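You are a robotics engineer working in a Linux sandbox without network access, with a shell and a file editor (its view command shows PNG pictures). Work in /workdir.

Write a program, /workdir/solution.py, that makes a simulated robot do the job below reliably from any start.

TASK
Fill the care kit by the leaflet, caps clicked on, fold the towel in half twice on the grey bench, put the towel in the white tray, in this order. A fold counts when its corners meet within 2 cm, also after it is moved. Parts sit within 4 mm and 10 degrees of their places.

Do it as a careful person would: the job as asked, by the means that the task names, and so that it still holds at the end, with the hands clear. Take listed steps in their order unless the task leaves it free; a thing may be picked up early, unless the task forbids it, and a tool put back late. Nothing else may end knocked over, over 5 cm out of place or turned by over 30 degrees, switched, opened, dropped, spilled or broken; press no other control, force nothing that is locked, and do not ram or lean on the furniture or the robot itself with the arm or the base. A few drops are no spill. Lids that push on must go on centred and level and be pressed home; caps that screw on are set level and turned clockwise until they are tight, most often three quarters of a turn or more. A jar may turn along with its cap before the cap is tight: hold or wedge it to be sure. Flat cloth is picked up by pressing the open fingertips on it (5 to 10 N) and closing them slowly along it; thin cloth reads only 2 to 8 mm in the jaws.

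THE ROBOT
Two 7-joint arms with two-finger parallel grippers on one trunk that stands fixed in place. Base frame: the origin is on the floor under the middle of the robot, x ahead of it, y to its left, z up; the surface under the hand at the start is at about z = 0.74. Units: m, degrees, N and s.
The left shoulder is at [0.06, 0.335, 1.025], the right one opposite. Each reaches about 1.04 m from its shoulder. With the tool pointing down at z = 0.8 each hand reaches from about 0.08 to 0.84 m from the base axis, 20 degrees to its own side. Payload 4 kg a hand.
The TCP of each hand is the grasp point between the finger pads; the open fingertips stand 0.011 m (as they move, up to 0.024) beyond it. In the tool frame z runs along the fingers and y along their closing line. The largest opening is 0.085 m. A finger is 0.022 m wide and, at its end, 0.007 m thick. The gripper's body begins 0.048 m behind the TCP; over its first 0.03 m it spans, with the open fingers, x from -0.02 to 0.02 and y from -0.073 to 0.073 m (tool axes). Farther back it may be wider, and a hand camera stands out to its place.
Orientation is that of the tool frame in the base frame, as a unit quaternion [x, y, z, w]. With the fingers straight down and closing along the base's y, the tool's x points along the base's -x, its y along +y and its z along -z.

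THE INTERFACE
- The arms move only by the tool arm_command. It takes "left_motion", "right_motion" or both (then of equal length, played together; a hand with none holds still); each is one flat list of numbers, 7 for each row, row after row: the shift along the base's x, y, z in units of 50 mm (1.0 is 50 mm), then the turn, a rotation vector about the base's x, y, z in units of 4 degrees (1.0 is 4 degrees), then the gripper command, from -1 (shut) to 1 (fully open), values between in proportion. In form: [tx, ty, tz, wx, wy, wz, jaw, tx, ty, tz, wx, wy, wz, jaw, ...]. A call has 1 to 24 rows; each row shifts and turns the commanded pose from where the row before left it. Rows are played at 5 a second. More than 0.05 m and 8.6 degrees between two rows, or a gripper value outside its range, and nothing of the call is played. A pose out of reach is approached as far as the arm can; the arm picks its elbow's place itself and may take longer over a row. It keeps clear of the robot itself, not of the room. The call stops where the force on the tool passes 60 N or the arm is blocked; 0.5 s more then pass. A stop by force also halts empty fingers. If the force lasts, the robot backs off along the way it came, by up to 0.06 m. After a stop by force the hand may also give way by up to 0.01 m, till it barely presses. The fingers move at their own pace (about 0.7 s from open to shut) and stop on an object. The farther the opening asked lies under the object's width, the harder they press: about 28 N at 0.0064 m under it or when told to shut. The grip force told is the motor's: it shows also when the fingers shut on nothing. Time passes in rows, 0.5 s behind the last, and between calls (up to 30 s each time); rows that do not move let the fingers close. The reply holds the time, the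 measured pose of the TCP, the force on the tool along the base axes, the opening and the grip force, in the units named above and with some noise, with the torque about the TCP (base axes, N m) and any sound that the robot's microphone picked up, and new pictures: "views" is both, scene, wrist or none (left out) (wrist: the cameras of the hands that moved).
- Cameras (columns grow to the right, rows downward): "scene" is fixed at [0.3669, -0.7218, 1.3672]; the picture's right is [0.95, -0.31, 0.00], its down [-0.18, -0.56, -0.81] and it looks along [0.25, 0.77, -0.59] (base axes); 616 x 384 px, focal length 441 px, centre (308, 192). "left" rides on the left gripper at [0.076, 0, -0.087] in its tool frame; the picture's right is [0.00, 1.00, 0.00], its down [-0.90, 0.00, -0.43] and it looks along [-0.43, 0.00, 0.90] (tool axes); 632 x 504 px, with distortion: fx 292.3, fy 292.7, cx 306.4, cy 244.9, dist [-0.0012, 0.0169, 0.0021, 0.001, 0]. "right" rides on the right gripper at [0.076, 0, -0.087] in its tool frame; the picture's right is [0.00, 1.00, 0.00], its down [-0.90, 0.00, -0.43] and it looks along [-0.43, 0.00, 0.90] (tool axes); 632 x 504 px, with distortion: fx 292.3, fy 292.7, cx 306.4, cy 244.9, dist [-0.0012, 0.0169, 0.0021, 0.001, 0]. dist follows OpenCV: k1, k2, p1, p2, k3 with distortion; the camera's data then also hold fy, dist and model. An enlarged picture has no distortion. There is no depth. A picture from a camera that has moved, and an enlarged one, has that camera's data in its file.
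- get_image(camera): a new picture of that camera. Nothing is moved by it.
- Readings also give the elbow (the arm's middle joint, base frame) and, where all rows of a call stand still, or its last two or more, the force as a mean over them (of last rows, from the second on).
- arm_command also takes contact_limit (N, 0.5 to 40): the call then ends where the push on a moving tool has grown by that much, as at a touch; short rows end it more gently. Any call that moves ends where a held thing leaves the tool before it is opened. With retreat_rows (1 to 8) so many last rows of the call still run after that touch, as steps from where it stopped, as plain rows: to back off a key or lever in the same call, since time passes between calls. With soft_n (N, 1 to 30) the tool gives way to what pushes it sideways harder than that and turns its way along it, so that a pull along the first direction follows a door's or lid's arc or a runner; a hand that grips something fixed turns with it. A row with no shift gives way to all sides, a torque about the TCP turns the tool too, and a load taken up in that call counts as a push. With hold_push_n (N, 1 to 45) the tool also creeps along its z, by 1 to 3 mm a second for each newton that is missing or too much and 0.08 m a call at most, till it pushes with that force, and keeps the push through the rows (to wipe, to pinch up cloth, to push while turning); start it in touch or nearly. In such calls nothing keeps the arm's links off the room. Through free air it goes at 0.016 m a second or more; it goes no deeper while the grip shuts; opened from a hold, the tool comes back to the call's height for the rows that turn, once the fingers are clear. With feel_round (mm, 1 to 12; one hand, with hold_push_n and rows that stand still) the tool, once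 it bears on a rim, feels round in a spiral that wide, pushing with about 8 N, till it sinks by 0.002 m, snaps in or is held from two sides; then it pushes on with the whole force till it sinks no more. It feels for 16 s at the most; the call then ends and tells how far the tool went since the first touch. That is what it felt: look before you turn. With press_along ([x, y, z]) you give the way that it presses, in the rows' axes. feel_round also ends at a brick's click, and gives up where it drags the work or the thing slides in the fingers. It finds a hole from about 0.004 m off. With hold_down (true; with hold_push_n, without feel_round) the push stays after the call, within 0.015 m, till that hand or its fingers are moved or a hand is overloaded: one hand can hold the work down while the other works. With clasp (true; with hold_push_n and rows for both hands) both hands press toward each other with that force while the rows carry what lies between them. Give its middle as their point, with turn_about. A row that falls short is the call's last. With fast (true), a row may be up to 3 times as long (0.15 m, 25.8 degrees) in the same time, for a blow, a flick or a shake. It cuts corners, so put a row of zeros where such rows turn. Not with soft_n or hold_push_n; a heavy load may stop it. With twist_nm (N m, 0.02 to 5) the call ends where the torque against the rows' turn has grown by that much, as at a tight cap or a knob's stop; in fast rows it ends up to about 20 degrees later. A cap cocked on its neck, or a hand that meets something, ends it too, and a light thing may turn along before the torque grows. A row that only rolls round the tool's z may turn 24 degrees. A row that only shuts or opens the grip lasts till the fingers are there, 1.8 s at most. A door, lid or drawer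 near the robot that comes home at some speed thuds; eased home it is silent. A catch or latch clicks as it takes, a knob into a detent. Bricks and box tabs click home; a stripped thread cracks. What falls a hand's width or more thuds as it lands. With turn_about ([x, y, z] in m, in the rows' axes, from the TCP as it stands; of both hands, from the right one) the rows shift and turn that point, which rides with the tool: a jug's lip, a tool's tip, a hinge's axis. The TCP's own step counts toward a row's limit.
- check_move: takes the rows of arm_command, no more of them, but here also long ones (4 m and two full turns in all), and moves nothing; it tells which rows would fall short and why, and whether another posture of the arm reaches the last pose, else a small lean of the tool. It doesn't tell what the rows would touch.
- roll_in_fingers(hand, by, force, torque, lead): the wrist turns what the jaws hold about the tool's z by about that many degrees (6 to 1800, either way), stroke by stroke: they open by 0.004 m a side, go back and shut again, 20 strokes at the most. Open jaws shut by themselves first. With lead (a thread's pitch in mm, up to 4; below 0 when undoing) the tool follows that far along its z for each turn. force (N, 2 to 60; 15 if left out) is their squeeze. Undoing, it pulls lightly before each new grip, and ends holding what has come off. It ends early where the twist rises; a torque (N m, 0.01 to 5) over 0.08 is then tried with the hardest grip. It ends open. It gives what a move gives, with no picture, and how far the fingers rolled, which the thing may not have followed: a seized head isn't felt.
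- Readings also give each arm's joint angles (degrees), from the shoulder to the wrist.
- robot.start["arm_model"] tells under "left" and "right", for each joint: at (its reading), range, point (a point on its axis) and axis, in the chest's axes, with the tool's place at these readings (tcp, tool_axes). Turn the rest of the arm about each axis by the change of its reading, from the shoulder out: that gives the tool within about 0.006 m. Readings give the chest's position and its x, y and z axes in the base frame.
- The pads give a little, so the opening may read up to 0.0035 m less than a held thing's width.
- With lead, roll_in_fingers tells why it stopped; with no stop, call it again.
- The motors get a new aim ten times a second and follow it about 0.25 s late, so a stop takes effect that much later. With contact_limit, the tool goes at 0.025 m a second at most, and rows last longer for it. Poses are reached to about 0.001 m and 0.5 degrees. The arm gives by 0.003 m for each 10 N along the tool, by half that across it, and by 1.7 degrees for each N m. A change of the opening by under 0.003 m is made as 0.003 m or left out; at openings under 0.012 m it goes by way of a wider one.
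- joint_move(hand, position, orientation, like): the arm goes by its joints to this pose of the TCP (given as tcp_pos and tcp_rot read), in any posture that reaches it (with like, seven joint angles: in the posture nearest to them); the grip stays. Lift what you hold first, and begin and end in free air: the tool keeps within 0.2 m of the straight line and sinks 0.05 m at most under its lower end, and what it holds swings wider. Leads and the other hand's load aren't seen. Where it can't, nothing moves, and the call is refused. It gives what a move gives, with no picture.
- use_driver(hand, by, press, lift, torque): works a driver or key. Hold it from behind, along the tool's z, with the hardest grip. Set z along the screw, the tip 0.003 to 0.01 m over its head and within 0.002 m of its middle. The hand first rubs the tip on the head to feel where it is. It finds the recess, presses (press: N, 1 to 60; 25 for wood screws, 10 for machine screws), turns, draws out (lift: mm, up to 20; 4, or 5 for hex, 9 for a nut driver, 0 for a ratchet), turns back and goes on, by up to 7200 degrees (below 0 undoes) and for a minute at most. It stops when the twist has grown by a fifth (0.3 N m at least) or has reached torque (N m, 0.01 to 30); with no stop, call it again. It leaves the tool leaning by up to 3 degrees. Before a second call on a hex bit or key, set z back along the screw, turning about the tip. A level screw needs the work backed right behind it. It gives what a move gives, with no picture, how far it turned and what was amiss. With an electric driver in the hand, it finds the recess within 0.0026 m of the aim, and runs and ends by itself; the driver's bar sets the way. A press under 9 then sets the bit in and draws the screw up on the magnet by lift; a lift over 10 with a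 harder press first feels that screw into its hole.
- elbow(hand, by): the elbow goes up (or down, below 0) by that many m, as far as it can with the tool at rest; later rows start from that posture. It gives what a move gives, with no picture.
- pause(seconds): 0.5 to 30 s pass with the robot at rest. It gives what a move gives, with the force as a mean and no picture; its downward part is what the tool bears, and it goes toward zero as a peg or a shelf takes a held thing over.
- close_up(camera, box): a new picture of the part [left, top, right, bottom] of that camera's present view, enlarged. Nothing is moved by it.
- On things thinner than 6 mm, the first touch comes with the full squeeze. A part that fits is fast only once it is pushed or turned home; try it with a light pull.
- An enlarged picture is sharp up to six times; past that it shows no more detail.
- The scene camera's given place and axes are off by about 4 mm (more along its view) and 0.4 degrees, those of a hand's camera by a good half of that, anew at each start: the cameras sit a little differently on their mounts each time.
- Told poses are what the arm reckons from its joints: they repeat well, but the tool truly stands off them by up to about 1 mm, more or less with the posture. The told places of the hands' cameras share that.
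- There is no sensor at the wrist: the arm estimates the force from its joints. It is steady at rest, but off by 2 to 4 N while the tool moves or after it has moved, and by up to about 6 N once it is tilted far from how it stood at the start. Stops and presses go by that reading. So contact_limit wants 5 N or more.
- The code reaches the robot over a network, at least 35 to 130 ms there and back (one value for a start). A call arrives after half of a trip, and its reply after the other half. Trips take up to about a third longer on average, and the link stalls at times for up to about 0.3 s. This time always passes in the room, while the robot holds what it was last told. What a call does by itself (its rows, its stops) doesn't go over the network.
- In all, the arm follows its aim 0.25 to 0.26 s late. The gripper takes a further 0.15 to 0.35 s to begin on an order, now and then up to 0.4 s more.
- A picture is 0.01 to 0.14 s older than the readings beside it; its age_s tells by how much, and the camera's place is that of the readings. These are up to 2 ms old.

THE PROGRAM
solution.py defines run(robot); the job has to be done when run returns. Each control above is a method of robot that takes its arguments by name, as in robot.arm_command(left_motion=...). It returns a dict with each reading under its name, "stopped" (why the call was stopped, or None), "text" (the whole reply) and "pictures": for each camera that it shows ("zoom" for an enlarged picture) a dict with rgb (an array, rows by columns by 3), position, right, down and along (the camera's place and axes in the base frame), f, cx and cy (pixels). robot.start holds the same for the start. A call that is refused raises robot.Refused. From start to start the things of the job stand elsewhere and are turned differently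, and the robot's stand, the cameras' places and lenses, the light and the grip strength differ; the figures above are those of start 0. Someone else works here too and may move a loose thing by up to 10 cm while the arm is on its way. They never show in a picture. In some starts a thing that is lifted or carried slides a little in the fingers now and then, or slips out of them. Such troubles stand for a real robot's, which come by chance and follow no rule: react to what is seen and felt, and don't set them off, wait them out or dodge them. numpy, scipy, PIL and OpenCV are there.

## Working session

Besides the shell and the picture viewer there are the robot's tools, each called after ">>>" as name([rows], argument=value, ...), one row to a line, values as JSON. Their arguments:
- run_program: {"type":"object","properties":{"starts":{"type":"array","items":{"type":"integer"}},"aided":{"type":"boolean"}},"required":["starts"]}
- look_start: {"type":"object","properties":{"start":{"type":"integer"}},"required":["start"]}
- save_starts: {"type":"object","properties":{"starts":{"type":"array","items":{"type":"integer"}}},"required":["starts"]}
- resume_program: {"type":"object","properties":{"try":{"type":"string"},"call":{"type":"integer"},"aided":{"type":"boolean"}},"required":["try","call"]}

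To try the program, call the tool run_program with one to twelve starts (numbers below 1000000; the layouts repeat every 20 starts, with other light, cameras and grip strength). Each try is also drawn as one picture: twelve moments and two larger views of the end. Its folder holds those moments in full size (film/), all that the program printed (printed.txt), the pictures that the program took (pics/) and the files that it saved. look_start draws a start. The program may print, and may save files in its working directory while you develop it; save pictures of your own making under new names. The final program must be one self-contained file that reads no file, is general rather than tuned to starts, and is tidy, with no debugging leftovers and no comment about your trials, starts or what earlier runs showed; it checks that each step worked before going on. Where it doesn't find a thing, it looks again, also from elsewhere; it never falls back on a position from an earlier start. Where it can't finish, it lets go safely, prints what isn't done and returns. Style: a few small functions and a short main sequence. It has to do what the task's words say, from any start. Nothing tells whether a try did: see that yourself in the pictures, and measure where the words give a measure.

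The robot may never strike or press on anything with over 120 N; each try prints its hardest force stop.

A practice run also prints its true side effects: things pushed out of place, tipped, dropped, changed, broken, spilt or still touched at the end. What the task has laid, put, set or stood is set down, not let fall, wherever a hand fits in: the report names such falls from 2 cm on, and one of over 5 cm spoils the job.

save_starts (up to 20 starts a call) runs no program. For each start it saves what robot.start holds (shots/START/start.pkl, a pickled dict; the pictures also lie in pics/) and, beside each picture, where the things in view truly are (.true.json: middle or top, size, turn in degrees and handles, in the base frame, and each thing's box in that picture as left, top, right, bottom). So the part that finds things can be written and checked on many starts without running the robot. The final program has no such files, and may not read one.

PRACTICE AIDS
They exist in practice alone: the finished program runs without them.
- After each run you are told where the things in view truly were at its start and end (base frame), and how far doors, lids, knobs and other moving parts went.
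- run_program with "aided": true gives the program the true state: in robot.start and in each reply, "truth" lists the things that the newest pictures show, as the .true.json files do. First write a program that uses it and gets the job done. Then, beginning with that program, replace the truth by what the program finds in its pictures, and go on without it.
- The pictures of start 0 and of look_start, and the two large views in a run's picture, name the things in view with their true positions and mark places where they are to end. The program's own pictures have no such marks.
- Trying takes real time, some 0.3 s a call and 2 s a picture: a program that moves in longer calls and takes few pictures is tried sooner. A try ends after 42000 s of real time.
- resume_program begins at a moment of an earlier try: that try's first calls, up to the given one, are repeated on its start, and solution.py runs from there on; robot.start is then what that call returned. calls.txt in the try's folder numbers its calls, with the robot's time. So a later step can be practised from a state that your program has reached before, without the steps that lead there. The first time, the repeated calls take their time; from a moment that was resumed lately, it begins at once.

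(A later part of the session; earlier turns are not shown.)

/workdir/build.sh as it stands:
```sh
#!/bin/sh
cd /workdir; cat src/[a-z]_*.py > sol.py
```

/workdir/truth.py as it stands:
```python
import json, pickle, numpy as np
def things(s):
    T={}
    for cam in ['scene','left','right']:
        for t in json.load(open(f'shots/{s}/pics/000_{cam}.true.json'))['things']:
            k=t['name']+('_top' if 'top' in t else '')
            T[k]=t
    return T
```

>>> resume_program(try="070_start328", call=246, aided=true)

```text
start 328: the program ran to its end; ended at 623 s after 37 calls; force stops 0; side effects: none; picture: runs/076_start328/film.png
truly, at the start (base frame, m): white tray middle [0.346, -0.428, 0.751], turned -10.0 degrees; lens mist bottle middle [0.406, -0.434, 0.781], turned -10.0 degrees; black dust blower middle [0.293, -0.417, 0.79], turned -10.0 degrees; anti-fog dropper middle [0.277, -0.475, 0.774], turned -10.0 degrees; seal grease pot middle [0.336, -0.485, 0.761], turned -10.0 degrees; purple lens brush middle [0.395, -0.495, 0.773], turned -10.0 degrees; yellow swab tube middle [0.353, -0.425, 0.775], turned -10.0 degrees; blue mist cap middle [0.261, -0.529, 0.756], turned -10.0 degrees; green dropper cap middle [0.393, -0.552, 0.754], turned -10.0 degrees; orange grease lid middle [0.307, -0.537, 0.749], turned -10.0 degrees; purple brush cap middle [0.354, -0.545, 0.757], turned -10.0 degrees; towel middle [0.402, 0.022, 0.769], its own corners [[0.505, -0.006, 0.744], [0.477, 0.084, 0.741], [0.321, 0.02, 0.742], [0.375, -0.054, 0.741]], 29% lying open; grey bench top [0.598, -0.336, 0.74], turned 90.0 degrees; white tray top [0.336, -0.482, 0.744], turned -10.0 degrees; teal t-shirt middle [0.607, -0.856, 0.772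], its own corners (two of the hem, then the upper outer ends) [[0.593, -0.771, 0.742], [0.611, -0.848, 0.741], [0.509, -0.904, 0.741], [0.681, -0.799, 0.741]], the middle of its top edge [0.579, -0.946, 0.742], 21% lying open; care kit leaflet middle [0.722, -0.206, 0.873], turned -85.0 degrees
truly, at the end (base frame, m): white tray middle [0.346, -0.428, 0.751], turned -10.0 degrees; lens mist bottle middle [0.304, -0.295, 0.783], turned -10.0 degrees; black dust blower middle [0.367, -0.306, 0.792], turned -10.0 degrees; anti-fog dropper middle [0.43, -0.317, 0.776], turned -10.0 degrees; seal grease pot middle [0.295, -0.348, 0.763], turned -13.0 degrees; purple lens brush middle [0.358, -0.36, 0.775], turned -14.0 degrees; yellow swab tube middle [0.42, -0.371, 0.777], turned -10.0 degrees; blue mist cap middle [0.304, -0.295, 0.812], turned -10.0 degrees; green dropper cap middle [0.43, -0.317, 0.8], turned -15.0 degrees; orange grease lid middle [0.295, -0.348, 0.78], turned -14.0 degrees; purple brush cap middle [0.358, -0.36, 0.795], turned -11.0 degrees; towel middle [0.328, -0.488, 0.753], its own corners [[0.244, -0.548, 0.748], [0.253, -0.55, 0.749], [0.254, -0.544, 0.75], [0.247, -0.55, 0.745]], 25% lying open; white tray top [0.336, -0.482, 0.744], turned -10.0 degrees
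FOLD2 z [1, 3, 2, 4] rel [[-5, 3], [4, -7], [5, -5]] max 13 F [2, 4]
   corner [([315.0, 34.0], 87, 0.61)]
   neat [153.0, 158.0] 0.0214 0.885
slid z [-27, -17, -11, -8] rel [[2, 20], [-8, 14], [-5, 14]] max 24 F [3, 3]
   edge -0.002 overhang 0.036 0.022
under z [-8, 14, 10, 13] rel [[-5, 9], [-14, 2], [-12, 0]] max 24 F [4, 3]
gripped z [-14, 10, 8, 11] rel [[-13, 11], [-21, 4], [-17, 4]] max 31 F [6, 3]
   left off [[-34, -21, -15], [-47, -1, -33], [-55, -1, -25], [-51, 2, -26]] w 5.2
offered z [257, 275, 264, 264] rel [[29, -34], [34, -39], [36, -35]] max 52 F [4, 3]
combed z [275, 275, 264, 265] rel [[10, -8], [12, -13], [13, -9]] max 21 F [4, 4]
   right off [[-21, 1, -23], [-20, 0, -29], [-9, -1, -34], [-10, -2, -30]] w 4.4
both z [347, 350, 346, 344] rel [[1, -4], [2, -16], [3, -12]] max 16 F [4, 4]
passed z [346, 350, 346, 343] rel [[1, -5], [2, -16], [3, -13]] max 16 F [2, 3]
way -10 [45.0, 45.0, 45.0, 46.0, 47.0, 48.0]
overtray z [312, 316, 311, 309] rel [[4, -3], [13, -11], [10, -6]] max 17 F [3, 3]
laid z [34, 39, 43, 40] rel [[1, -4], [10, -7], [9, -4]] max 16 F [2, 2]
off z [5, 8, 9, 10] rel [[-3, 1], [6, 1], [6, 7]] max 11 F [2, 3]
END z [5, 8, 9, 10] rel [[-3, 1], [6, 1], [6, 7]] max 11 F [2, 4]
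   neat [155.0, 159.0] 0.0221 0.899
parts []
in tray [[-79, -81], [-70, -81], [-70, -75], [-76, -82]]
```

```bash
cd /workdir; cat runs/070_start329/log.txt | cut -c1-220 | tail -70; cat runs/070_start329/calls.txt | tail -50 | cut -c1-160
```

```text
  see blower 0.46 1.0
  tray [ 0.1 -0.1  0. ] 0.77
  aim [[0.0, -0.6, -0.2], [0.0, 0.0, 0.0]]
  true tilt 0
  above -0.0001
  tray [-0.7  0.   0. ] 0.85
  see blower 0.47 0.98
dropper
  grip [0.012, 210.0776, 0.0]
  see dropper 0.54 0.79
  see dropper 0.59 0.99
  route [0.028, 0.05]
  see dropper 0.58 0.99
  tray [ 0.9 -0.1 -0.1] 0.83
  aim [[-0.0, -0.7, 0.1], [0.0, 0.0, 0.0]]
  true tilt 0
  above -0.0001
  tray [-0.6 -0.2  0. ] 0.85
  see dropper 0.69 0.88
swab tube
  grip [0.0118, 233.5886, 0.0]
  see swab tube 0.61 0.99
  see swab tube 0.6 1.0
  route [0.028, 0.028]
  see swab tube 0.49 1.0
  tray [0.1 0.4 0. ] 0.78
  aim [[0.0, -0.6, 0.5], [0.0, 0.0, 0.0]]
  true tilt 0
  above 0.0002
  tray [ 0.3 -0.6  0.1] 0.8
  see swab tube 0.74 0.79
brush
  grip [0.0061, 234.8118, 0.0]
  see brush 0.59 0.39
  see brush 0.55 0.6
  route [0.028, 0.028]
!! stopped in row 12 (right hand): the held thing left the tool; the commanded pose is now the measured one {'right': [0.538, -0.251, 0.817, 234.812, 0.0, 0.0, 0.013]}
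  MOVED purple lens brush [0.552, -0.19, 0.757] [0.552, -0.153, 0.754] 87.0 -86.0 90 t 112.5 tcp [0.5378, -0.2505, 0.8173]
survey [0.5327, -0.1828, 183.5027] [ 1.2  3.7  0.9 -2.7 -1.8 -2.6] 0.94
  found orange lid [0.457, 0.018, 0.077]
  found brush [0.005, 0.003, 0.005]
  found grease pot [0.13, 0.001, 0.005]
  found purple cap [0.435, 0.043, 0.067]
  found green cap [0.476, 0.266, 0.023]
  found blue cap [0.465, 0.027, 0.063]
brush
survey [0.5328, -0.1828, 183.638] [ 0.6  3.5  1.2 -3.5  0.2 -3.7] 0.95
  found orange lid [0.46, 0.126, 0.061]
  found brush [0.006, 0.006, 0.01]
  found grease pot [0.169, 0.003, 0.002]
  found purple cap [0.475, 0.034, 0.099]
  found green cap [0.506, 0.153, 0.018]
  found blue cap [0.472, 0.261, 0.01]
brush
survey [0.5326, -0.1829, 183.5394] [ 1.1  3.4  1.  -3.8 -1.3 -3.9] 0.94
  found orange lid [0.467, 0.139, 0.03]
  found brush [0.004, 0.003, 0.002]
  found grease pot [0.161, 0.004, 0.026]
  found purple cap [0.473, 0.086, 0.038]
  found green cap [0.47, 0.248, 0.019]
  found blue cap [0.47, 0.264, 0.037]
brush
survey [0.5329, -0.1828, 183.5343] [ 1.   4.3  1.3 -1.2  0.2 -2.5] 0.94
  found orange lid [0.454, 0.025, 0.127]
  found brush [0.004, 0.003, 0.007]
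  found grease pot [0.168, 0.002, 0.003]
  found purple cap [0.417, 0.049, 0.067]
  found green cap [0.453, 0.085, 0.029]
  found blue cap [0.469, 0.13, 0.022]
Not done: fill the kit, fold the towel twice, put the towel in the tray (the brush is not in its place).
28 73.8 s arm_command
29 77.8 s arm_command
30 78.9 s arm_command
31 82.3 s arm_command
32 83.4 s arm_command
33 85.0 s arm_command
34 86.8 s arm_command
35 87.8 s arm_command
36 90.6 s arm_command
37 92.6 s arm_command
38 95.0 s arm_command
39 96.1 s arm_command
40 98.5 s arm_command
41 99.6 s arm_command
42 101.2 s arm_command
43 103.0 s arm_command
44 104.2 s arm_command
45 106.9 s arm_command
46 108.8 s arm_command
47 111.6 s arm_command
48 112.5 s arm_command
49 113.9 s arm_command
50 115.6 s arm_command
51 118.6 s arm_command
52 122.0 s arm_command
53 125.3 s arm_command
54 126.7 s arm_command
55 128.4 s arm_command
56 131.6 s arm_command
57 141.9 s arm_command
58 144.3 s arm_command
59 147.7 s arm_command
60 151.1 s arm_command
61 152.6 s arm_command
62 154.3 s arm_command
63 157.5 s arm_command
64 167.2 s arm_command
65 170.2 s arm_command
66 173.6 s arm_command
67 176.9 s arm_command
68 178.3 s arm_command
69 180.0 s arm_command
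70 183.2 s arm_command
71 193.1 s arm_command
72 196.1 s arm_command
73 199.5 s arm_command
74 202.8 s arm_command
75 204.2 s arm_command
76 205.9 s arm_command
77 209.1 s arm_command
```

```bash
cd /workdir; cat src/b_kit.py
```

```text
# ---------------------------------------------------------------- the kit

FLOOR_Z = BENCH_Z + 0.004
RIM_Z = BENCH_Z + 0.022
TRAY_HALF = np.array([0.100, 0.155])
FOAM_EDGE = 0.0422
INSIDE = TRAY_HALF - 0.0025
HOLE_Z = FLOOR_Z + 0.002
POCKET = np.array([0.0, (FOAM_EDGE - INSIDE[1]) / 2])
CLEAR_Z = FLOOR_Z + 0.108
HOVER_Z = CLEAR_Z + 0.025
JAW_PLAY = 0.014
HUES = {"red": 2, "orange": 28, "yellow": 50, "green": 124, "blue": -141, "purple": -87}


class Part:
    """A round part. Its shape is a list of rings (height, radius, colour up to the next ring), in mm.
    It goes into the foam hole at hole, in the tray's frame, or onto the part named by onto."""

    def __init__(self, name, shape, grip, hole=None, onto=None, seat=0.0):
        self.name, self.onto = name, onto
        self.rings = np.array([ring[:2] for ring in shape]) / 1000
        self.colours = [ring[2] for ring in shape]
        self.mark = next(colour for colour in self.colours if colour in HUES)
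        self.height = self.rings[-1, 0]
        self.grip, self.seat = grip / 1000, seat / 1000
        self.width = 2 * self.radius(self.grip)
        self.hole = None if hole is None else np.array(hole) / 1000

    def radius(self, above):
        """The largest radius from a height upward."""
        z, r = self.rings.T
        return max(np.interp(above, z, r), r[z >= above].max(initial=0.0)) if above < self.height else 0.0


def cap_shape(radius, height, colour):
    return [(0, radius, colour), (height - 1.3, radius, colour), (height, radius - 1.3, colour)]


PARTS = [
    Part("mist bottle", [(0, 15, "white"), (20, 15, "blue"), (46, 15, "white"), (50, 15, "white"), (55, 9.3, "white"),
                         (63, 9, "white"), (64, 6, "white"), (74, 5.6, "white")], 27, hole=(-64, 124.2)),
    Part("blower", [(0, 17.5, "black"), (20, 17.5, "black"), (30, 20.7, "black"), (40, 21, "black"), (50, 18.5, "black"),
                    (58, 12.5, "black"), (63, 6, "red"), (92, 2, "red")], 30, hole=(0, 123.7)),
    Part("dropper", [(0, 11.5, "white"), (20, 11.5, "green"), (38, 11.5, "white"), (40, 11.5, "white"), (44, 6.5, "white"),
                     (50, 6.3, "white"), (53, 3.2, "white"), (60, 1.7, "white")], 22, hole=(64, 123.8)),
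    Part("swab tube", [(0, 13, "yellow"), (24, 13, "yellow"), (52, 13, "white"), (62, 13, "white")], 32, hole=(64, 70.3)),
    Part("brush", [(0, 10, "purple"), (34, 10, "purple"), (36, 7.7, "white"), (42.5, 7.5, "white"), (43, 5.7, "black"),
                   (51, 6.4, "black"), (58, 4.2, "black")], 21, hole=(0, 68.3)),
    Part("grease pot", [(0, 16, "white"), (16, 16, "orange"), (25, 16, "white"), (27, 16, "white"), (28, 13.5, "white"),
                        (34, 13.3, "white")], 19, hole=(-64, 70.4)),
    Part("purple cap", cap_shape(10, 26, "purple"), 8, onto="brush", seat=36),
    Part("orange lid", cap_shape(16.5, 11, "orange"), 2.5, onto="grease pot", seat=28),
    Part("green cap", cap_shape(9, 20, "green"), 5, onto="dropper", seat=44),
    Part("blue cap", cap_shape(12, 24, "blue"), 7, onto="mist bottle", seat=54),
]
PART = {part.name: part for part in PARTS}


def foam_template(yaw, cell):
    """The foam with its holes and a margin round it, as a plan."""
    middle = (FOAM_EDGE + INSIDE[1]) / 2
    xy = to_frame(np.array([0.0, 0.0, yaw]), Plan((0, 0), 0.13, cell, 0.0).points)
    beyond = (np.abs(xy) - [INSIDE[0], INSIDE[1] - middle]).max(axis=-1)
    image = np.where(beyond < 0, 1.0, -1.0) * (beyond < 0.018)
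    for part in PARTS:
        if part.hole is not None:
            image[np.linalg.norm(xy - part.hole + [0.0, middle], axis=-1) < part.rings[0, 1]] = 0.0
    return image.astype(np.float32), middle


def tray_edges(tray, camera):
    """The steps from dark to light at the rim and the foam."""
    xs, ys = np.linspace(-0.085, 0.085, 30), np.linspace(-0.14, 0.14, 50)
    foam_z = FLOOR_Z if to_frame(tray, camera)[1] < FOAM_EDGE else RIM_Z
    return ([(side * INSIDE[0], y, RIM_Z, side, 0) for side in (-1, 1) for y in ys]
            + [(x, side * INSIDE[1], RIM_Z, 0, side) for side in (-1, 1) for x in xs]
            + [(x, FOAM_EDGE, foam_z, 0, -1) for x in xs])


def find_tray(picture):
    """The tray's (x, y, yaw) from its foam and rim, or None."""
    plan = Plan((0.55, -0.2), 0.7, 0.004, RIM_Z)
    rgb = balanced(picture, blur=1.5)
    foam = (np.abs(np.log(rgb[..., 2] / rgb[..., 0]) - 0.17) < 0.13) & (np.abs(rgb[..., 1] - 0.48) < 0.27)
    foam = plan.draw(picture, foam.astype(np.float32) - 0.4) * in_view(picture, project(picture, plan.points))
    guesses = []
    for yaw in range(0, 180, 4):
        template, middle = foam_template(yaw, plan.cell)
        fit = cv2.matchTemplate(foam, template / np.abs(template).sum(), cv2.TM_CCORR)
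        index = np.array(np.unravel_index(fit.argmax(), fit.shape)) + len(template) // 2
        guesses += [(fit.max(), (*plan.place(index) - middle * heading(y + 90), y)) for y in (yaw, yaw + 180)]
    fits = [fit_edges(tray_edges, [picture], np.array(tray), np.zeros(6), 0.012) for _, tray in sorted(guesses)[-4:]]
    tray, _, share = max(fits, key=lambda fit: fit[2])
    return tray if share > 0.6 else None


def colour_maps(picture):
    """For each colour's name, how much each pixel looks like it, from 0 to 1."""
    rgb = np.log(balanced(picture, blur=0.6))
    warm, lime = rgb[..., 0] - rgb[..., 1:].mean(axis=-1), 0.866 * (rgb[..., 1] - rgb[..., 2])
    hue = np.degrees(np.arctan2(lime, warm))
    vivid = np.clip((np.hypot(warm, lime) - 0.15) / 0.1, 0, 1)
    dark = np.clip((-0.75 - rgb.max(axis=-1)) / 0.3, 0, 1)
    maps = {name: vivid * np.exp(-(wrap(hue - own) / 18) ** 4) for name, own in HUES.items()}
    return dict(maps, black=dark, white=(1 - vivid) * (1 - dark))


def likeness(part, picture, feet):
    """For each foot place, how well the part's colours fit there (up to 1), and whether it is in view."""
    if "maps" not in picture:
        picture["maps"] = colour_maps(picture)
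    maps = picture["maps"]
    sight = picture["position"] - feet - part.height / 2 * UP
    sight /= np.linalg.norm(sight, axis=1, keepdims=True)
    facing = np.arctan2(sight[:, 1], sight[:, 0])[:, None]

    def seen(colour, z, r, angles):
        turn = facing + np.radians(angles)
        points = feet[:, None] + np.stack([r * np.cos(turn), r * np.sin(turn), np.full(turn.shape, z)], axis=-1)
        return sample(maps[colour], project(picture, points)).mean(axis=1)

    sums = {colour: np.zeros((2, len(feet))) for colour in part.colours}
    rings = np.vstack([part.rings, [part.height, 0.0]])
    for colour, low, high in zip(part.colours, rings, rings[1:]):
        area = np.maximum((high - low)[0] * np.linalg.norm(sight[:, :2], axis=1) - (high - low)[1] * sight[:, 2], 0.0)
        for share in (0.25, 0.75):
            sums[colour] += [area * seen(colour, *(low + share * (high - low)), [-50, -20, 20, 50]), area]
    score = np.prod([(0.1 + 0.9 * total / (area + 1e-5)) ** (0.5 if colour == "white" else 1)
                     for colour, (total, area) in sums.items()], axis=0)
    z = part.rings[part.colours.index(part.mark), 0]
    around = seen(part.mark, z, part.radius(z) + 0.005, [-90, -45, 0, 45, 90]) * 0.7
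    around += seen(part.mark, part.height, part.radius(z) + 0.005, [-135, 135, 180]) * 0.3
    return score * (1 - around), in_view(picture, project(picture, feet + part.height / 2 * UP))


def edge_field(image, soft):
    """Edges as vectors of doubled direction, so that their polarity does not count."""
    image = cv2.GaussianBlur(image.astype(np.float32), (0, 0), 1.5)
    gy, gx = np.gradient(image, axis=(0, 1))
    field = np.stack([(gx * gx - gy * gy).sum(axis=-1), (2 * gx * gy).sum(axis=-1)], axis=-1)
    size = np.sqrt(np.linalg.norm(field, axis=-1, keepdims=True))
    return field / (size * (size + soft) + 1e-9)


def fit_part(part, picture, foot, axes=((1, 0, 0), (0, 1, 0)), reach=0.006):
    """The foot's place, shifted along two axes till the part's outline lies on the picture's edges,
    and how strong those edges are (up to 1). Of a part that stands in its hole, the foam hides the lower end."""
    turn = np.radians(np.arange(0, 360, 7.5))
    hidden = RIM_Z - HOLE_Z if np.isclose(foot[2], HOLE_Z) else 0.0
    rings = np.array([at_height(r * np.stack([np.cos(turn), np.sin(turn)], axis=1), max(z, hidden)) for z, r in part.rings])
    middle = part.height * 0.6 * UP
    pixel = np.linalg.norm(foot + middle - picture["position"]) / picture["f"] / 3
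    for margin in (int(reach / pixel), 5):
        circles = project(picture, foot + rings)
        corner = np.floor(circles.min(axis=(0, 1))) - 4
        size = np.minimum(3 * (np.ceil(circles.max(axis=(0, 1))) + 4 - corner), 900).astype(int)
        drawing = np.zeros((size[1], size[0], 8), np.float32)
        for k, colour in enumerate(part.colours):
            hull = cv2.convexHull(np.round(((circles[k:k + 2].reshape(-1, 2) - corner) * 3 - 0.5) * 16).astype(np.int32))
            drawing[cv2.fillConvexPoly(np.zeros(size[::-1], np.uint8), hull, 1, shift=4) > 0] = np.eye(8)[part.colours.index(colour)]
        template = edge_field(drawing, 1.0)
        grid = (np.moveaxis(np.indices(size + 2 * margin), 0, -1).transpose(1, 0, 2) - margin + 0.5) / 3 + corner
        fit = cv2.matchTemplate(edge_field(sample(np.sqrt(picture["rgb"].astype(np.float32)), grid), 0.25), template, cv2.TM_CCORR)
        peak = np.array(np.unravel_index(fit.argmax(), fit.shape))
        near = np.linalg.norm(np.moveaxis(np.indices(fit.shape), 0, -1) - peak, axis=-1) < 4
        shift = (np.array(ndimage.center_of_mass(near * np.maximum(fit - 0.85 * fit.max(), 1e-9)))[::-1] - margin) / 3
        slopes = (project(picture, foot + middle + 0.001 * np.array(axes)) - project(picture, foot + middle)) / 0.001
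        foot = foot + np.linalg.solve(slopes.T, shift) @ np.array(axes)
    return foot, fit.max() / np.linalg.norm(template, axis=-1).sum()


def find_part(part, pictures, tray, others, place):
    """Where the part stands in or round the tray, clear of the other parts' feet, or in its place if that is known; else None."""
    feet = Plan(tray[:2], 0.29, 0.003, BENCH_Z).points.reshape(-1, 3)
    within = to_frame(tray, feet)
    feet[:, 2] = np.select([(np.abs(within) > TRAY_HALF).any(axis=1), within[:, 1] < FOAM_EDGE], [BENCH_Z, FLOOR_Z], RIM_Z)
    for foot in others:
        feet = feet[np.linalg.norm(feet[:, :2] - foot[:2], axis=1) > part.width / 2 + 0.008]
    if place is not None:
        feet = np.vstack([feet[np.linalg.norm(feet[:, :2] - place[:2], axis=1) > 0.004], place])
    scores, seen = np.transpose([np.hstack([likeness(part, picture, some) for some in np.array_split(feet, 3)])
                                 for picture in pictures], (1, 0, 2))
    score = np.sort(scores * seen, axis=0)[-2:].mean(axis=0)
    found = []
    for _ in range(3):
        k = score.argmax()
        fits = [fit_part(part, picture, feet[k]) for picture, visible in zip(pictures, seen[:, k]) if visible]
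        if fits:
            foot, edges = max(fits, key=lambda fit: fit[1])
            found.append((score[k] * edges ** 2, foot))
        score[np.linalg.norm(feet - feet[k], axis=1) < 0.015] = 0.0
    worth, foot = max(found, key=lambda f: f[0], default=(0.0, None))
    print("  found", part.name, [round(float(f[0]), 3) for f in found])
    return foot if worth > 0.03 else None


def see_part(part, picture, foot, **options):
    """The foot's exact place if the part stands about there, else None."""
    foot, edges = fit_part(part, picture, foot, **options)
    like = likeness(part, picture, foot[None])[0]
    print("  see", part.name, round(float(edges), 2), round(float(like[0]), 2))
    return foot if edges > 0.25 and like[0] > 0.15 else None


def grip_pose(part, foot, yaw, tilt):
    """The pose that grips a standing part, with the hand tilted toward its camera by tilt degrees."""
    p = pose(foot, yaw, tilt * heading(yaw), part.width + JAW_PLAY)
    low_corner = 0.011 * abs(np.sin(np.radians(tilt)))
    return changed(p, (part.grip + low_corner) * UP - finger_length(part.width) * rotation(p).apply(UP))


def hand_gaps(xy, grip, opening, posts):
    """For each box of a hand turned as in grip: how far above the fingertips it begins, and its level
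    distance to each post (x, y, top, radius) when the fingertips stand at xy."""
    half, axes = opening / 2, np.array([-heading(grip[3]), heading(grip[3] + 90)])
    slope = np.sin(np.radians(-grip[4:6] @ axes[0]))
    d = (posts[:, :2] - xy[..., None, :2]) @ axes.T
    for rise, out, *size in ((0.0, 0.0, 0.011, half + 0.008), (0.022, 0.0, 0.014, half + 0.018), (0.036, 0.0, 0.02, half + 0.031),
                             (0.06, 0.0, 0.02, 0.068), (0.078, 0.0, 0.05, 0.068), (0.078, 0.06, 0.05, 0.068)):
        beyond = np.abs(d - [out + (rise + 0.01) * slope, 0.0]) - size
        yield rise - out * slope - (size[0] - 0.011) * abs(slope), np.linalg.norm(np.maximum(beyond, 0.0), axis=-1) - posts[:, 3]


def low_route(part, hand, grip, source, target, posts):
    """Places for a held part's foot that lead from over source, where the hand's pose is grip,
    to over target as low as the posts allow."""
    plan = Plan((source + target) / 2, np.linalg.norm(source - target) / 2 + 0.03, 0.005, source[2])
    reach = np.linalg.norm(plan.points[..., None, :2] - posts[:, :2], axis=-1) - posts[:, 3] - part.radius(0.0)
    needed = np.max([np.where(gap < 0.009, posts[:, 2] - rise - part.grip, RIM_Z).max(axis=-1, initial=RIM_Z)
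                     for rise, gap in [(-part.grip, reach), *hand_gaps(plan.points, grip, part.width, posts)]], axis=0) + 0.01
    length = stretch(hand, grip, at_height(plan.points, needed) - source)
    awkward = (length < ARM_FOLDED) | (length > ARM_REACH)
    corners = plan.points[::2, ::2].reshape(-1, 3)[:, :2]
    heights, costs = [], 0.0
    for end in (source, target):
        cells = tuple(np.moveaxis(np.round(plan.index(np.linspace(end[:2], corners, 50))).astype(int), -1, 0))
        heights.append(needed[cells].max(axis=0))
        costs += (np.linalg.norm(corners - end[:2], axis=1) + 0.02) * (heights[-1] - FLOOR_Z) + awkward[cells].sum(axis=0)
    k = np.argmin(costs)
    return [at_height(xy, z[k]) for xy, z in zip((source, corners[k], corners[k], target), np.repeat(heights, 2, axis=0))]


class Kit:
    """Fills the kit with the right hand."""

    def __init__(self, arms):
        self.arms, self.hand = arms, "right"
        self.tray = None
        self.loose = {}
        self.placed = {}
        self.clicked = set()
        self.grip, self.offset = None, np.zeros(3)
        self.skews = itertools.cycle([0, 20, -20])

    def go(self, *poses, **options):
        return self.arms.go(self.hand, *[within_reach(self.hand, p) for p in poses], **options)

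    def look(self, *poses, **options):
        """Move, and return the hand's picture from there."""
        self.go(*poses, rest=1, views="wrist", **options)
        return self.arms.seen(self.hand)

    def rise(self, z):
        here = self.arms.pose[self.hand]
        if here[2] < z - 0.01:
            self.go(changed(here, z=min(here[2] + 0.04, z)), changed(here, z=z), step=0.03)

    def views_round(self, tray, distance):
        """Pictures of a place from three sides, then of both ends of the tray from low down."""
        hand, opening = self.hand, self.arms.pose[self.hand][6]
        yaws = easy_yaw(hand, tray) + np.array([-95, 0, 95]) + next(self.skews)
        if self.arms.pose[hand][3] > yaws[1]:
            yaws = yaws[::-1]
        poses = [view_pose(at_height(from_frame(tray, [0.0, y]), RIM_Z), distance, yaw, lean, 16, opening)
                 for yaw, y, lean in zip(yaws, (0.0, -0.04, 0.0), (-10, -4, -10))]
        poses += [pose(at_height(from_frame(tray, [0.0, y]), HOVER_Z + distance - 0.3), yaw, opening=opening)
                  for yaw, y in ((yaws[2], -0.1), (yaws[2], 0.1), (yaws[1], 0.1))]
        self.rise(CLEAR_Z + 0.1)
        for p in poses:
            self.look(p, step=0.05)
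            yield self.arms.reply["pictures"][hand]

    def survey_tray(self):
        """Find the tray, and measure it and the camera's mounting in pictures from all round it."""
        pictures = list(self.arms.reply.get("pictures", {}).values())[::-1]
        searches = [np.array([x, y, 0.0]) for x, y in ((0.5, -0.3), (0.45, 0.0), (0.45, -0.55))]
        for _ in range(6):
            found = next((tray for tray in map(find_tray, pictures) if tray is not None), None)
            guess = self.tray if found is None else found
            if guess is None and not searches:
                break
            pictures = list(self.views_round(searches.pop(0), 0.42) if guess is None else self.views_round(guess, 0.32))
            self.tray = None
            if guess is not None:
                tray, mount, share = fit_edges(tray_edges, pictures, guess, self.arms.mount[self.hand], 0.012)
                print("survey", tray.round(4).tolist(), (mount * 1000).round(1), round(share, 2))
                if share > 0.7:
                    self.tray, self.arms.mount[self.hand] = tray, mount
                    return [remounted(picture, mount) for picture in pictures]
        raise Failed("the tray was not found")

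    def survey(self):
        """Find the tray and every part that is not yet in its place."""
        pictures = self.survey_tray()
        self.loose = {}
        for part in sorted(PARTS, key=lambda p: (p.name != "orange lid", p.onto is not None)):
            if part.name not in self.placed:
                place = self.place_of(part) if part.onto in (None, *self.placed) else None
                foot = find_part(part, pictures, self.tray, self.feet().values(), place)
                if foot is not None:
                    self.loose[part.name] = foot

    def feet(self):
        return dict(self.loose, **{name: at_height(from_frame(self.tray, p), p[2]) for name, p in self.placed.items()})

    def place_of(self, part):
        if part.onto:
            return self.feet()[part.onto] + part.seat * UP
        return at_height(from_frame(self.tray, part.hole), HOLE_Z)

    def follow_tray(self, picture):
        """Measure the tray anew. False if it is no longer where it was."""
        tray, _, share = fit_edges(tray_edges, [picture], self.tray, np.zeros(6), 0.005)
        print("  tray", ((tray - self.tray) * [1000, 1000, 1]).round(1), round(share, 2))
        if share > 0.5:
            self.tray = tray
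        return share > 0.5

    def locate_tray(self):
        """Where the tray stands now. The hand comes back to where it waits."""
        waiting = self.arms.pose[self.hand]
        view = view_pose(at_height(self.tray, RIM_Z), 0.36, easy_yaw(self.hand, self.tray), -4, 16)
        if not self.follow_tray(self.look(view, step=0.05)):
            self.survey_tray()
            self.rise(waiting[2])
        self.go(waiting, step=0.05)
        return self.tray

    def posts(self, *without):
        """The parts as upright posts: x, y, top and radius."""
        return np.array([(*foot[:2], foot[2] + z, PART[name].radius(z - 0.005))
                         for name, foot in self.feet().items() if name not in without
                         for z in np.arange(PART[name].height, 0.0, -0.005)]).reshape(-1, 4)

    def choose_grip(self, part, source, target):
        """The yaw and tilt that reach both places and keep the hand clearest of the walls and the other parts."""
        wall = [(x, y) for x in np.linspace(-1, 1, 41) for y in (-1, 1, FOAM_EDGE / INSIDE[1])]
        wall += [(x, y) for x in (-1, 1) for y in np.linspace(-1, 1, 61)]
        posts = np.vstack([self.posts(part.name, part.onto), [(*xy, RIM_Z - 0.003, 0.0) for xy in from_frame(self.tray, wall * INSIDE)]])
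        way = np.linspace(0.0, target - source, 6)
        way = np.vstack([way, way + 0.08 * UP])
        choices = []
        for yaw in easy_yaw(self.hand, source) + np.arange(-120, 121, 4.0):
            for tilt in sorted(range(-21, 22, 3), key=abs):
                grip = grip_pose(part, source, yaw, tilt)
                length = stretch(self.hand, grip, way)
                strain = max(ARM_FOLDED + 0.006 - length.min(), length.max() + 0.004 - ARM_REACH, 0.0)
                if strain == 0.0:
                    break
            gap = min(gap[posts[:, 2] > foot[2] + part.grip + rise - 0.003].min(initial=0.012)
                      for foot in (source, target) for rise, gap in hand_gaps(foot, grip, grip[6], posts))
            choices.append((gap - 10 * strain - 3e-4 * abs(tilt) - 1e-5 * abs(yaw - self.arms.pose[self.hand][3]), yaw, tilt))
        print("  grip", np.round(max(choices), 4).tolist())
        return max(choices)[1:]

    def holds(self, part):
        return abs(self.arms.width(self.hand) - part.width) < 0.004

    def holding(self, foot):
        """The pose that has the held part's foot at a place."""
        return np.r_[foot - rotation(self.grip).apply(self.offset), self.grip[3:]]

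    def pick(self, part, foot, turn):
        """Go down to a part that was seen from above, look at it again between the fingers, and grip it. Returns its place."""
        if foot is None:
            return None
        grip = grip_pose(part, foot, *turn)
        self.go(changed(grip, 0.05 * UP), step=0.03)
        picture = self.look(grip, step=0.01, contact_limit=10)
        foot = None if self.arms.reply["stopped"] else see_part(part, picture, foot, reach=0.004)
        if foot is None:
            return None
        self.grip = changed(grip, opening=part.width - 0.007)
        self.go(self.grip)
        self.offset = rotation(grip).inv().apply(foot - self.arms.position(self.hand)) * [1, 0, 1]
        return foot if self.holds(part) else None

    def carry(self, part, source, target):
        """Take the held part from over one place to over another. Returns the picture from there."""
        route = low_route(part, self.hand, self.holding(source), source, target, self.posts(part.name))
        print("  route", [round(float(p[2] - FLOOR_Z), 3) for p in route[1:3]])
        return self.look(*map(self.holding, route), step=0.02)

    def aim(self, part, picture):
        """Where the held part's foot has to go, by the picture from just over its place; None if
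        the part is askew in the fingers or the place is not there."""
        turn = rotation(self.arms.pose[self.hand])
        held = self.arms.position(self.hand) + turn.apply(self.offset)
        seen = see_part(part, picture, held, axes=(turn.apply([0, 1, 0]), UP), reach=0.01)
        if seen is None or not self.follow_tray(picture):
            return None
        target = self.place_of(part)
        if part.onto:
            base = see_part(PART[part.onto], picture, self.feet()[part.onto], reach=0.003)
            target = target if base is None else base + part.seat * UP
        print("  aim", (turn.inv().apply([seen - held, target - self.place_of(part)]) * 1000).round(1).tolist())
        self.note(part, target - seen)
        return target - (seen - held) * [1, 1, seen[2] < held[2] - 0.003]

    def note(self, part, shift):
        pass

    def lower(self, goal, force, step=0.004):
        """Go down to a touch. Returns how far above the goal that was."""
        self.go(changed(goal, -0.006 * UP), step=step, contact_limit=force)
        return self.arms.position(self.hand)[2] - goal[2]

    def put(self, part, target):
        """Lower the held part into its hole, or onto its neck till it clicks."""
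        arms, goal, snaps = self.arms, self.holding(target), self.arms.snaps
        self.go(changed(goal, z=arms.pose[self.hand][2]))
        above = self.lower(goal, 7)
        print("  above", round(above, 4))
        if above > 0.006 and arms.snaps == snaps:
            self.go(arms.pose[self.hand], rest=2, hold_push_n=8, feel_round=4, press_along=[0.0, 0.0, -1.0])
            arms.sync(self.hand)
            print("  felt")
        if part.onto and arms.snaps == snaps:
            self.lower(changed(arms.pose[self.hand], z=goal[2] - 0.008), 15, 0.002)
        if arms.snaps > snaps:
            self.clicked.add(part.name)

    def release(self, part):
        """Let go and go up. Returns the picture from there."""
        self.go(changed(self.arms.pose[self.hand], opening=part.width + JAW_PLAY))
        here = self.arms.pose[self.hand]
        return self.look(changed(here, 0.04 * UP), changed(here, z=HOVER_Z), step=0.03)

    def press(self, part):
        """Press a cap with the shut fingertips till it clicks. Returns the picture from over it."""
        arms, snaps = self.arms, self.arms.snaps
        top = within_reach(self.hand, pose(self.place_of(part) + (part.height + finger_length(0.0)) * UP, arms.pose[self.hand][3], opening=0.0))
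        top[:2] -= finger_length(0.0) * rotation(top).apply(UP)[:2]
        self.go(changed(top, z=HOVER_Z), rest=1)
        self.go(changed(top, 0.015 * UP), step=0.02)
        for force in (30, 40):
            self.lower(changed(top, -0.025 * UP), force, 0.003)
            if arms.snaps > snaps:
                self.clicked.add(part.name)
                break
        self.rise(HOVER_Z)
        return self.look(changed(top, z=HOVER_Z, opening=OPEN))

    def seated(self, part, picture, pressed=False):
        """Whether the picture shows the part in its place. A cap that is there but has not clicked is pressed."""
        self.follow_tray(picture)
        foot = see_part(part, picture, self.place_of(part))
        if foot is None or np.linalg.norm(foot - self.place_of(part)) > 0.004:
            return False
        if part.onto and part.name not in self.clicked:
            return not pressed and self.seated(part, self.press(part), True)
        self.placed[part.name] = np.r_[to_frame(self.tray, foot), foot[2]]
        self.loose.pop(part.name, None)
        return True

    def fit(self, part):
        """One try at bringing a part to its place, checked by eye."""
        source = self.loose[part.name]
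        turn = self.choose_grip(part, source, self.place_of(part))
        self.rise(HOVER_Z)
        picture = self.look(changed(grip_pose(part, source, *turn), z=HOVER_Z), step=0.05)
        if np.linalg.norm(source - self.place_of(part)) < 0.004 and self.seated(part, picture):
            return True
        source = self.pick(part, see_part(part, picture, source), turn)
        if source is None:
            self.release(part)
            return False
        picture = self.carry(part, source, self.place_of(part))
        target = self.aim(part, picture) if self.holds(part) else None
        if target is None:
            if self.holds(part):
                self.carry(part, self.place_of(part), source)
                self.lower(self.holding(source), 7)
            self.release(part)
            return False
        del self.loose[part.name]
        self.put(part, target)
        return self.seated(part, self.release(part))

    def put_down(self):
        """Set down what the hand may hold, and go up."""
        here = self.arms.pose[self.hand]
        if self.arms.width(self.hand) > here[6] + 0.002:
            self.lower(changed(here, z=BENCH_Z + 0.025), 7)
            self.go(changed(self.arms.pose[self.hand], opening=self.arms.width(self.hand) + JAW_PLAY))
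        self.rise(HOVER_Z)

    def fill(self):
        self.survey()
        for part in PARTS:
            for _ in range(4):
                print(part.name)
                if part.name in self.loose and self.fit(part):
                    break
                self.survey()
            else:
                raise Failed(f"the {part.name} is not in its place")
```

```bash
cd /workdir; cat freeze.sh; cp -r src src_077; ./freeze.sh exp_towel19 077; cat solution.py; python3 smoke_towel.py exp_towel19 0 11 2>&1 | tail -5 | cut -c1-200
```

```text
#!/bin/sh
# freeze.sh DRIVER RUN: solution.py = the dev driver on a frozen copy of the source
cd /workdir; ./build.sh; cp sol.py sol_$2.py; rm -rf src_$2; cp -r src src_$2
sed -e "s/^import os, sol,/import os, sol_$2 as sol,/" -e "s/^from sol import/from sol_$2 import/" $1.py > solution.py; head -3 solution.py
import sys; sys.path.insert(0,'/workdir')
import os, sol_077 as sol, dev, json, pickle, glob, copy
from sol_077 import *
import sys; sys.path.insert(0,'/workdir')
import os, sol_077 as sol, dev, json, pickle, glob, copy
from sol_077 import *
dev.install(sol)
CFG={}
def corners(self):
    t=dev.truth(self.arms.reply,'towel') or dev.PICS.get('truth')
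    return np.array(t['own_corners'])
def nearest(self,p):
    c=corners(self); return c[np.linalg.norm(c-p,axis=1).argmin()]
def in_tool(p,c): return rotation(p).inv().apply(c-fingertip(p))
mm=lambda v:(np.asarray(v)*1000).round().astype(int).tolist()
# tag: (hand whose fingertips the scene camera enlarges or 'c' for the corners, hand cameras to take)
SHOTS={'lifted':(None,[]),'gripped':(None,['left']),'FOLD1':(None,[]),'FOLD2':(None,[]),'look':(None,[]),'END':(None,[]),
       'laid':('c',[]),'off':(None,[]),'find':(None,[]),'arc':(None,[]),'over':('left',[]),'offered':('left',['right']),'passed':('right',[]),'bent':('right',[]),'combed':('right',['right']),'rightgrip':('right',[])}
def note(self,tag,value=None):
    arms=self.arms; c=corners(self); arms.mount['scene']=np.zeros(6); CFG['towel']=self
    if tag=='tip': return dev.log('   tip err',mm(value-nearest(self,value)))
    if tag.endswith(' off'):
        p=arms.pose[tag.split()[0]]; d=np.linalg.norm(c-fingertip(p),axis=1)
        return dev.log('   ',tag,[mm(in_tool(p,k)) for k in c[d<max(0.1,d.min()+1e-6)]],'w',round(arms.width(tag.split()[0])*1000,1))
    if tag=='near':
        b=c[np.argsort(c[:,2])[:2]]; b=b[np.argsort(-b[:,1])]
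        return dev.log('   near err',[(mm(value[h][0]-b[k,:2]),'z',mm(b[k,2]-0.74),'gap',mm(value[h][1])) for k,h in enumerate(HANDS)],mm(np.linalg.norm(value['left'][0]-value['right'][0])))
    if tag=='stack':
        return dev.log('   stack err',[mm(value-k[:2]) for k in c[np.argsort(c[:,1])[:2]]])
    dev.note(self,tag); tag=tag.split()[0]
    if tag=='look':
        CFG.setdefault('t0',arms.reply['t'])
        if arms.reply['t']-CFG['t0']>LIMIT: raise Failed('dev time limit')
    if tag not in SHOTS: return
    who,cams=SHOTS[tag]; pics={h:p for h,p in (arms.reply.get('pictures') or {}).items() if h in HANDS}; zoom={}
    if who:
        point=c.mean(axis=0) if who=='c' else fingertip(arms.pose[who])-0.04*UP
        zoom['scene']=arms.close_up('scene',arms.robot.start['pictures']['scene'],point,0.16)
    if tag in('FOLD2','END'):
        h='left' if tag=='FOLD2' else 'right'; zoom[h]=arms.close_up(h,arms.seen(h),c.mean(axis=0),0.05)
        zoom['scene']=arms.close_up('scene',arms.robot.start['pictures']['scene'],c.mean(axis=0),0.16)
    for h in cams:
        if h not in pics: pics[h]=arms.robot.get_image(camera=h)['pictures'][h]
    n=len(glob.glob('snap_*.pkl'))
    pickle.dump(dict(tag=tag,t=arms.reply['t'],wide={h:remounted(p,arms.mount[h]) for h,p in pics.items()},zoom=zoom,corners=c,pose={h:p.copy() for h,p in arms.pose.items()}),open(f'snap_{n:02d}_{tag}.pkl','wb'))
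Towel.note=note
KIT=not os.environ.get('NOKIT')
real_survey=Towel.survey_bench
def survey(self):
    CFG['towel']=self; dev.log('KIT done',self.arms.reply['t']); real_survey(self)
Towel.survey_bench=survey
if not KIT:
    Kit.fill=lambda self:None
    Kit.locate_tray=lambda self:np.array([CFG['towel'].front+0.24,CFG['towel'].left-0.23,0.0])
real_check=Towel.check_stowed
def check(self,tray):
    try: real_check(self,tray)
    finally: dev.log('in tray',mm(to_frame(tray,corners(self))-POCKET))
Towel.check_stowed=check
def run(robot):
    dev.watch(robot,None); dev.count_pics(robot); CFG.clear()
    sol.run(robot)
LIMIT=420
0 137 289 {} GAPS {'tip': 0.028, 'rightgrip': 0.021, 'offered': 0.011, 'combed': 0.011, 'right off': 0.011, 'both': 0.014} LOW {'look area 0.0471l': -0.004, 'look area 0.0471r': -0.004, 'pressedl': -0
11 139 296 {} GAPS {'tip': 0.028, 'rightgrip': 0.021, 'offered': 0.011, 'combed': 0.011, 'right off': 0.011, 'both': 0.014} LOW {'look area 0.0471l': -0.004, 'look area 0.0471r': -0.004, 'pressedl': -
```

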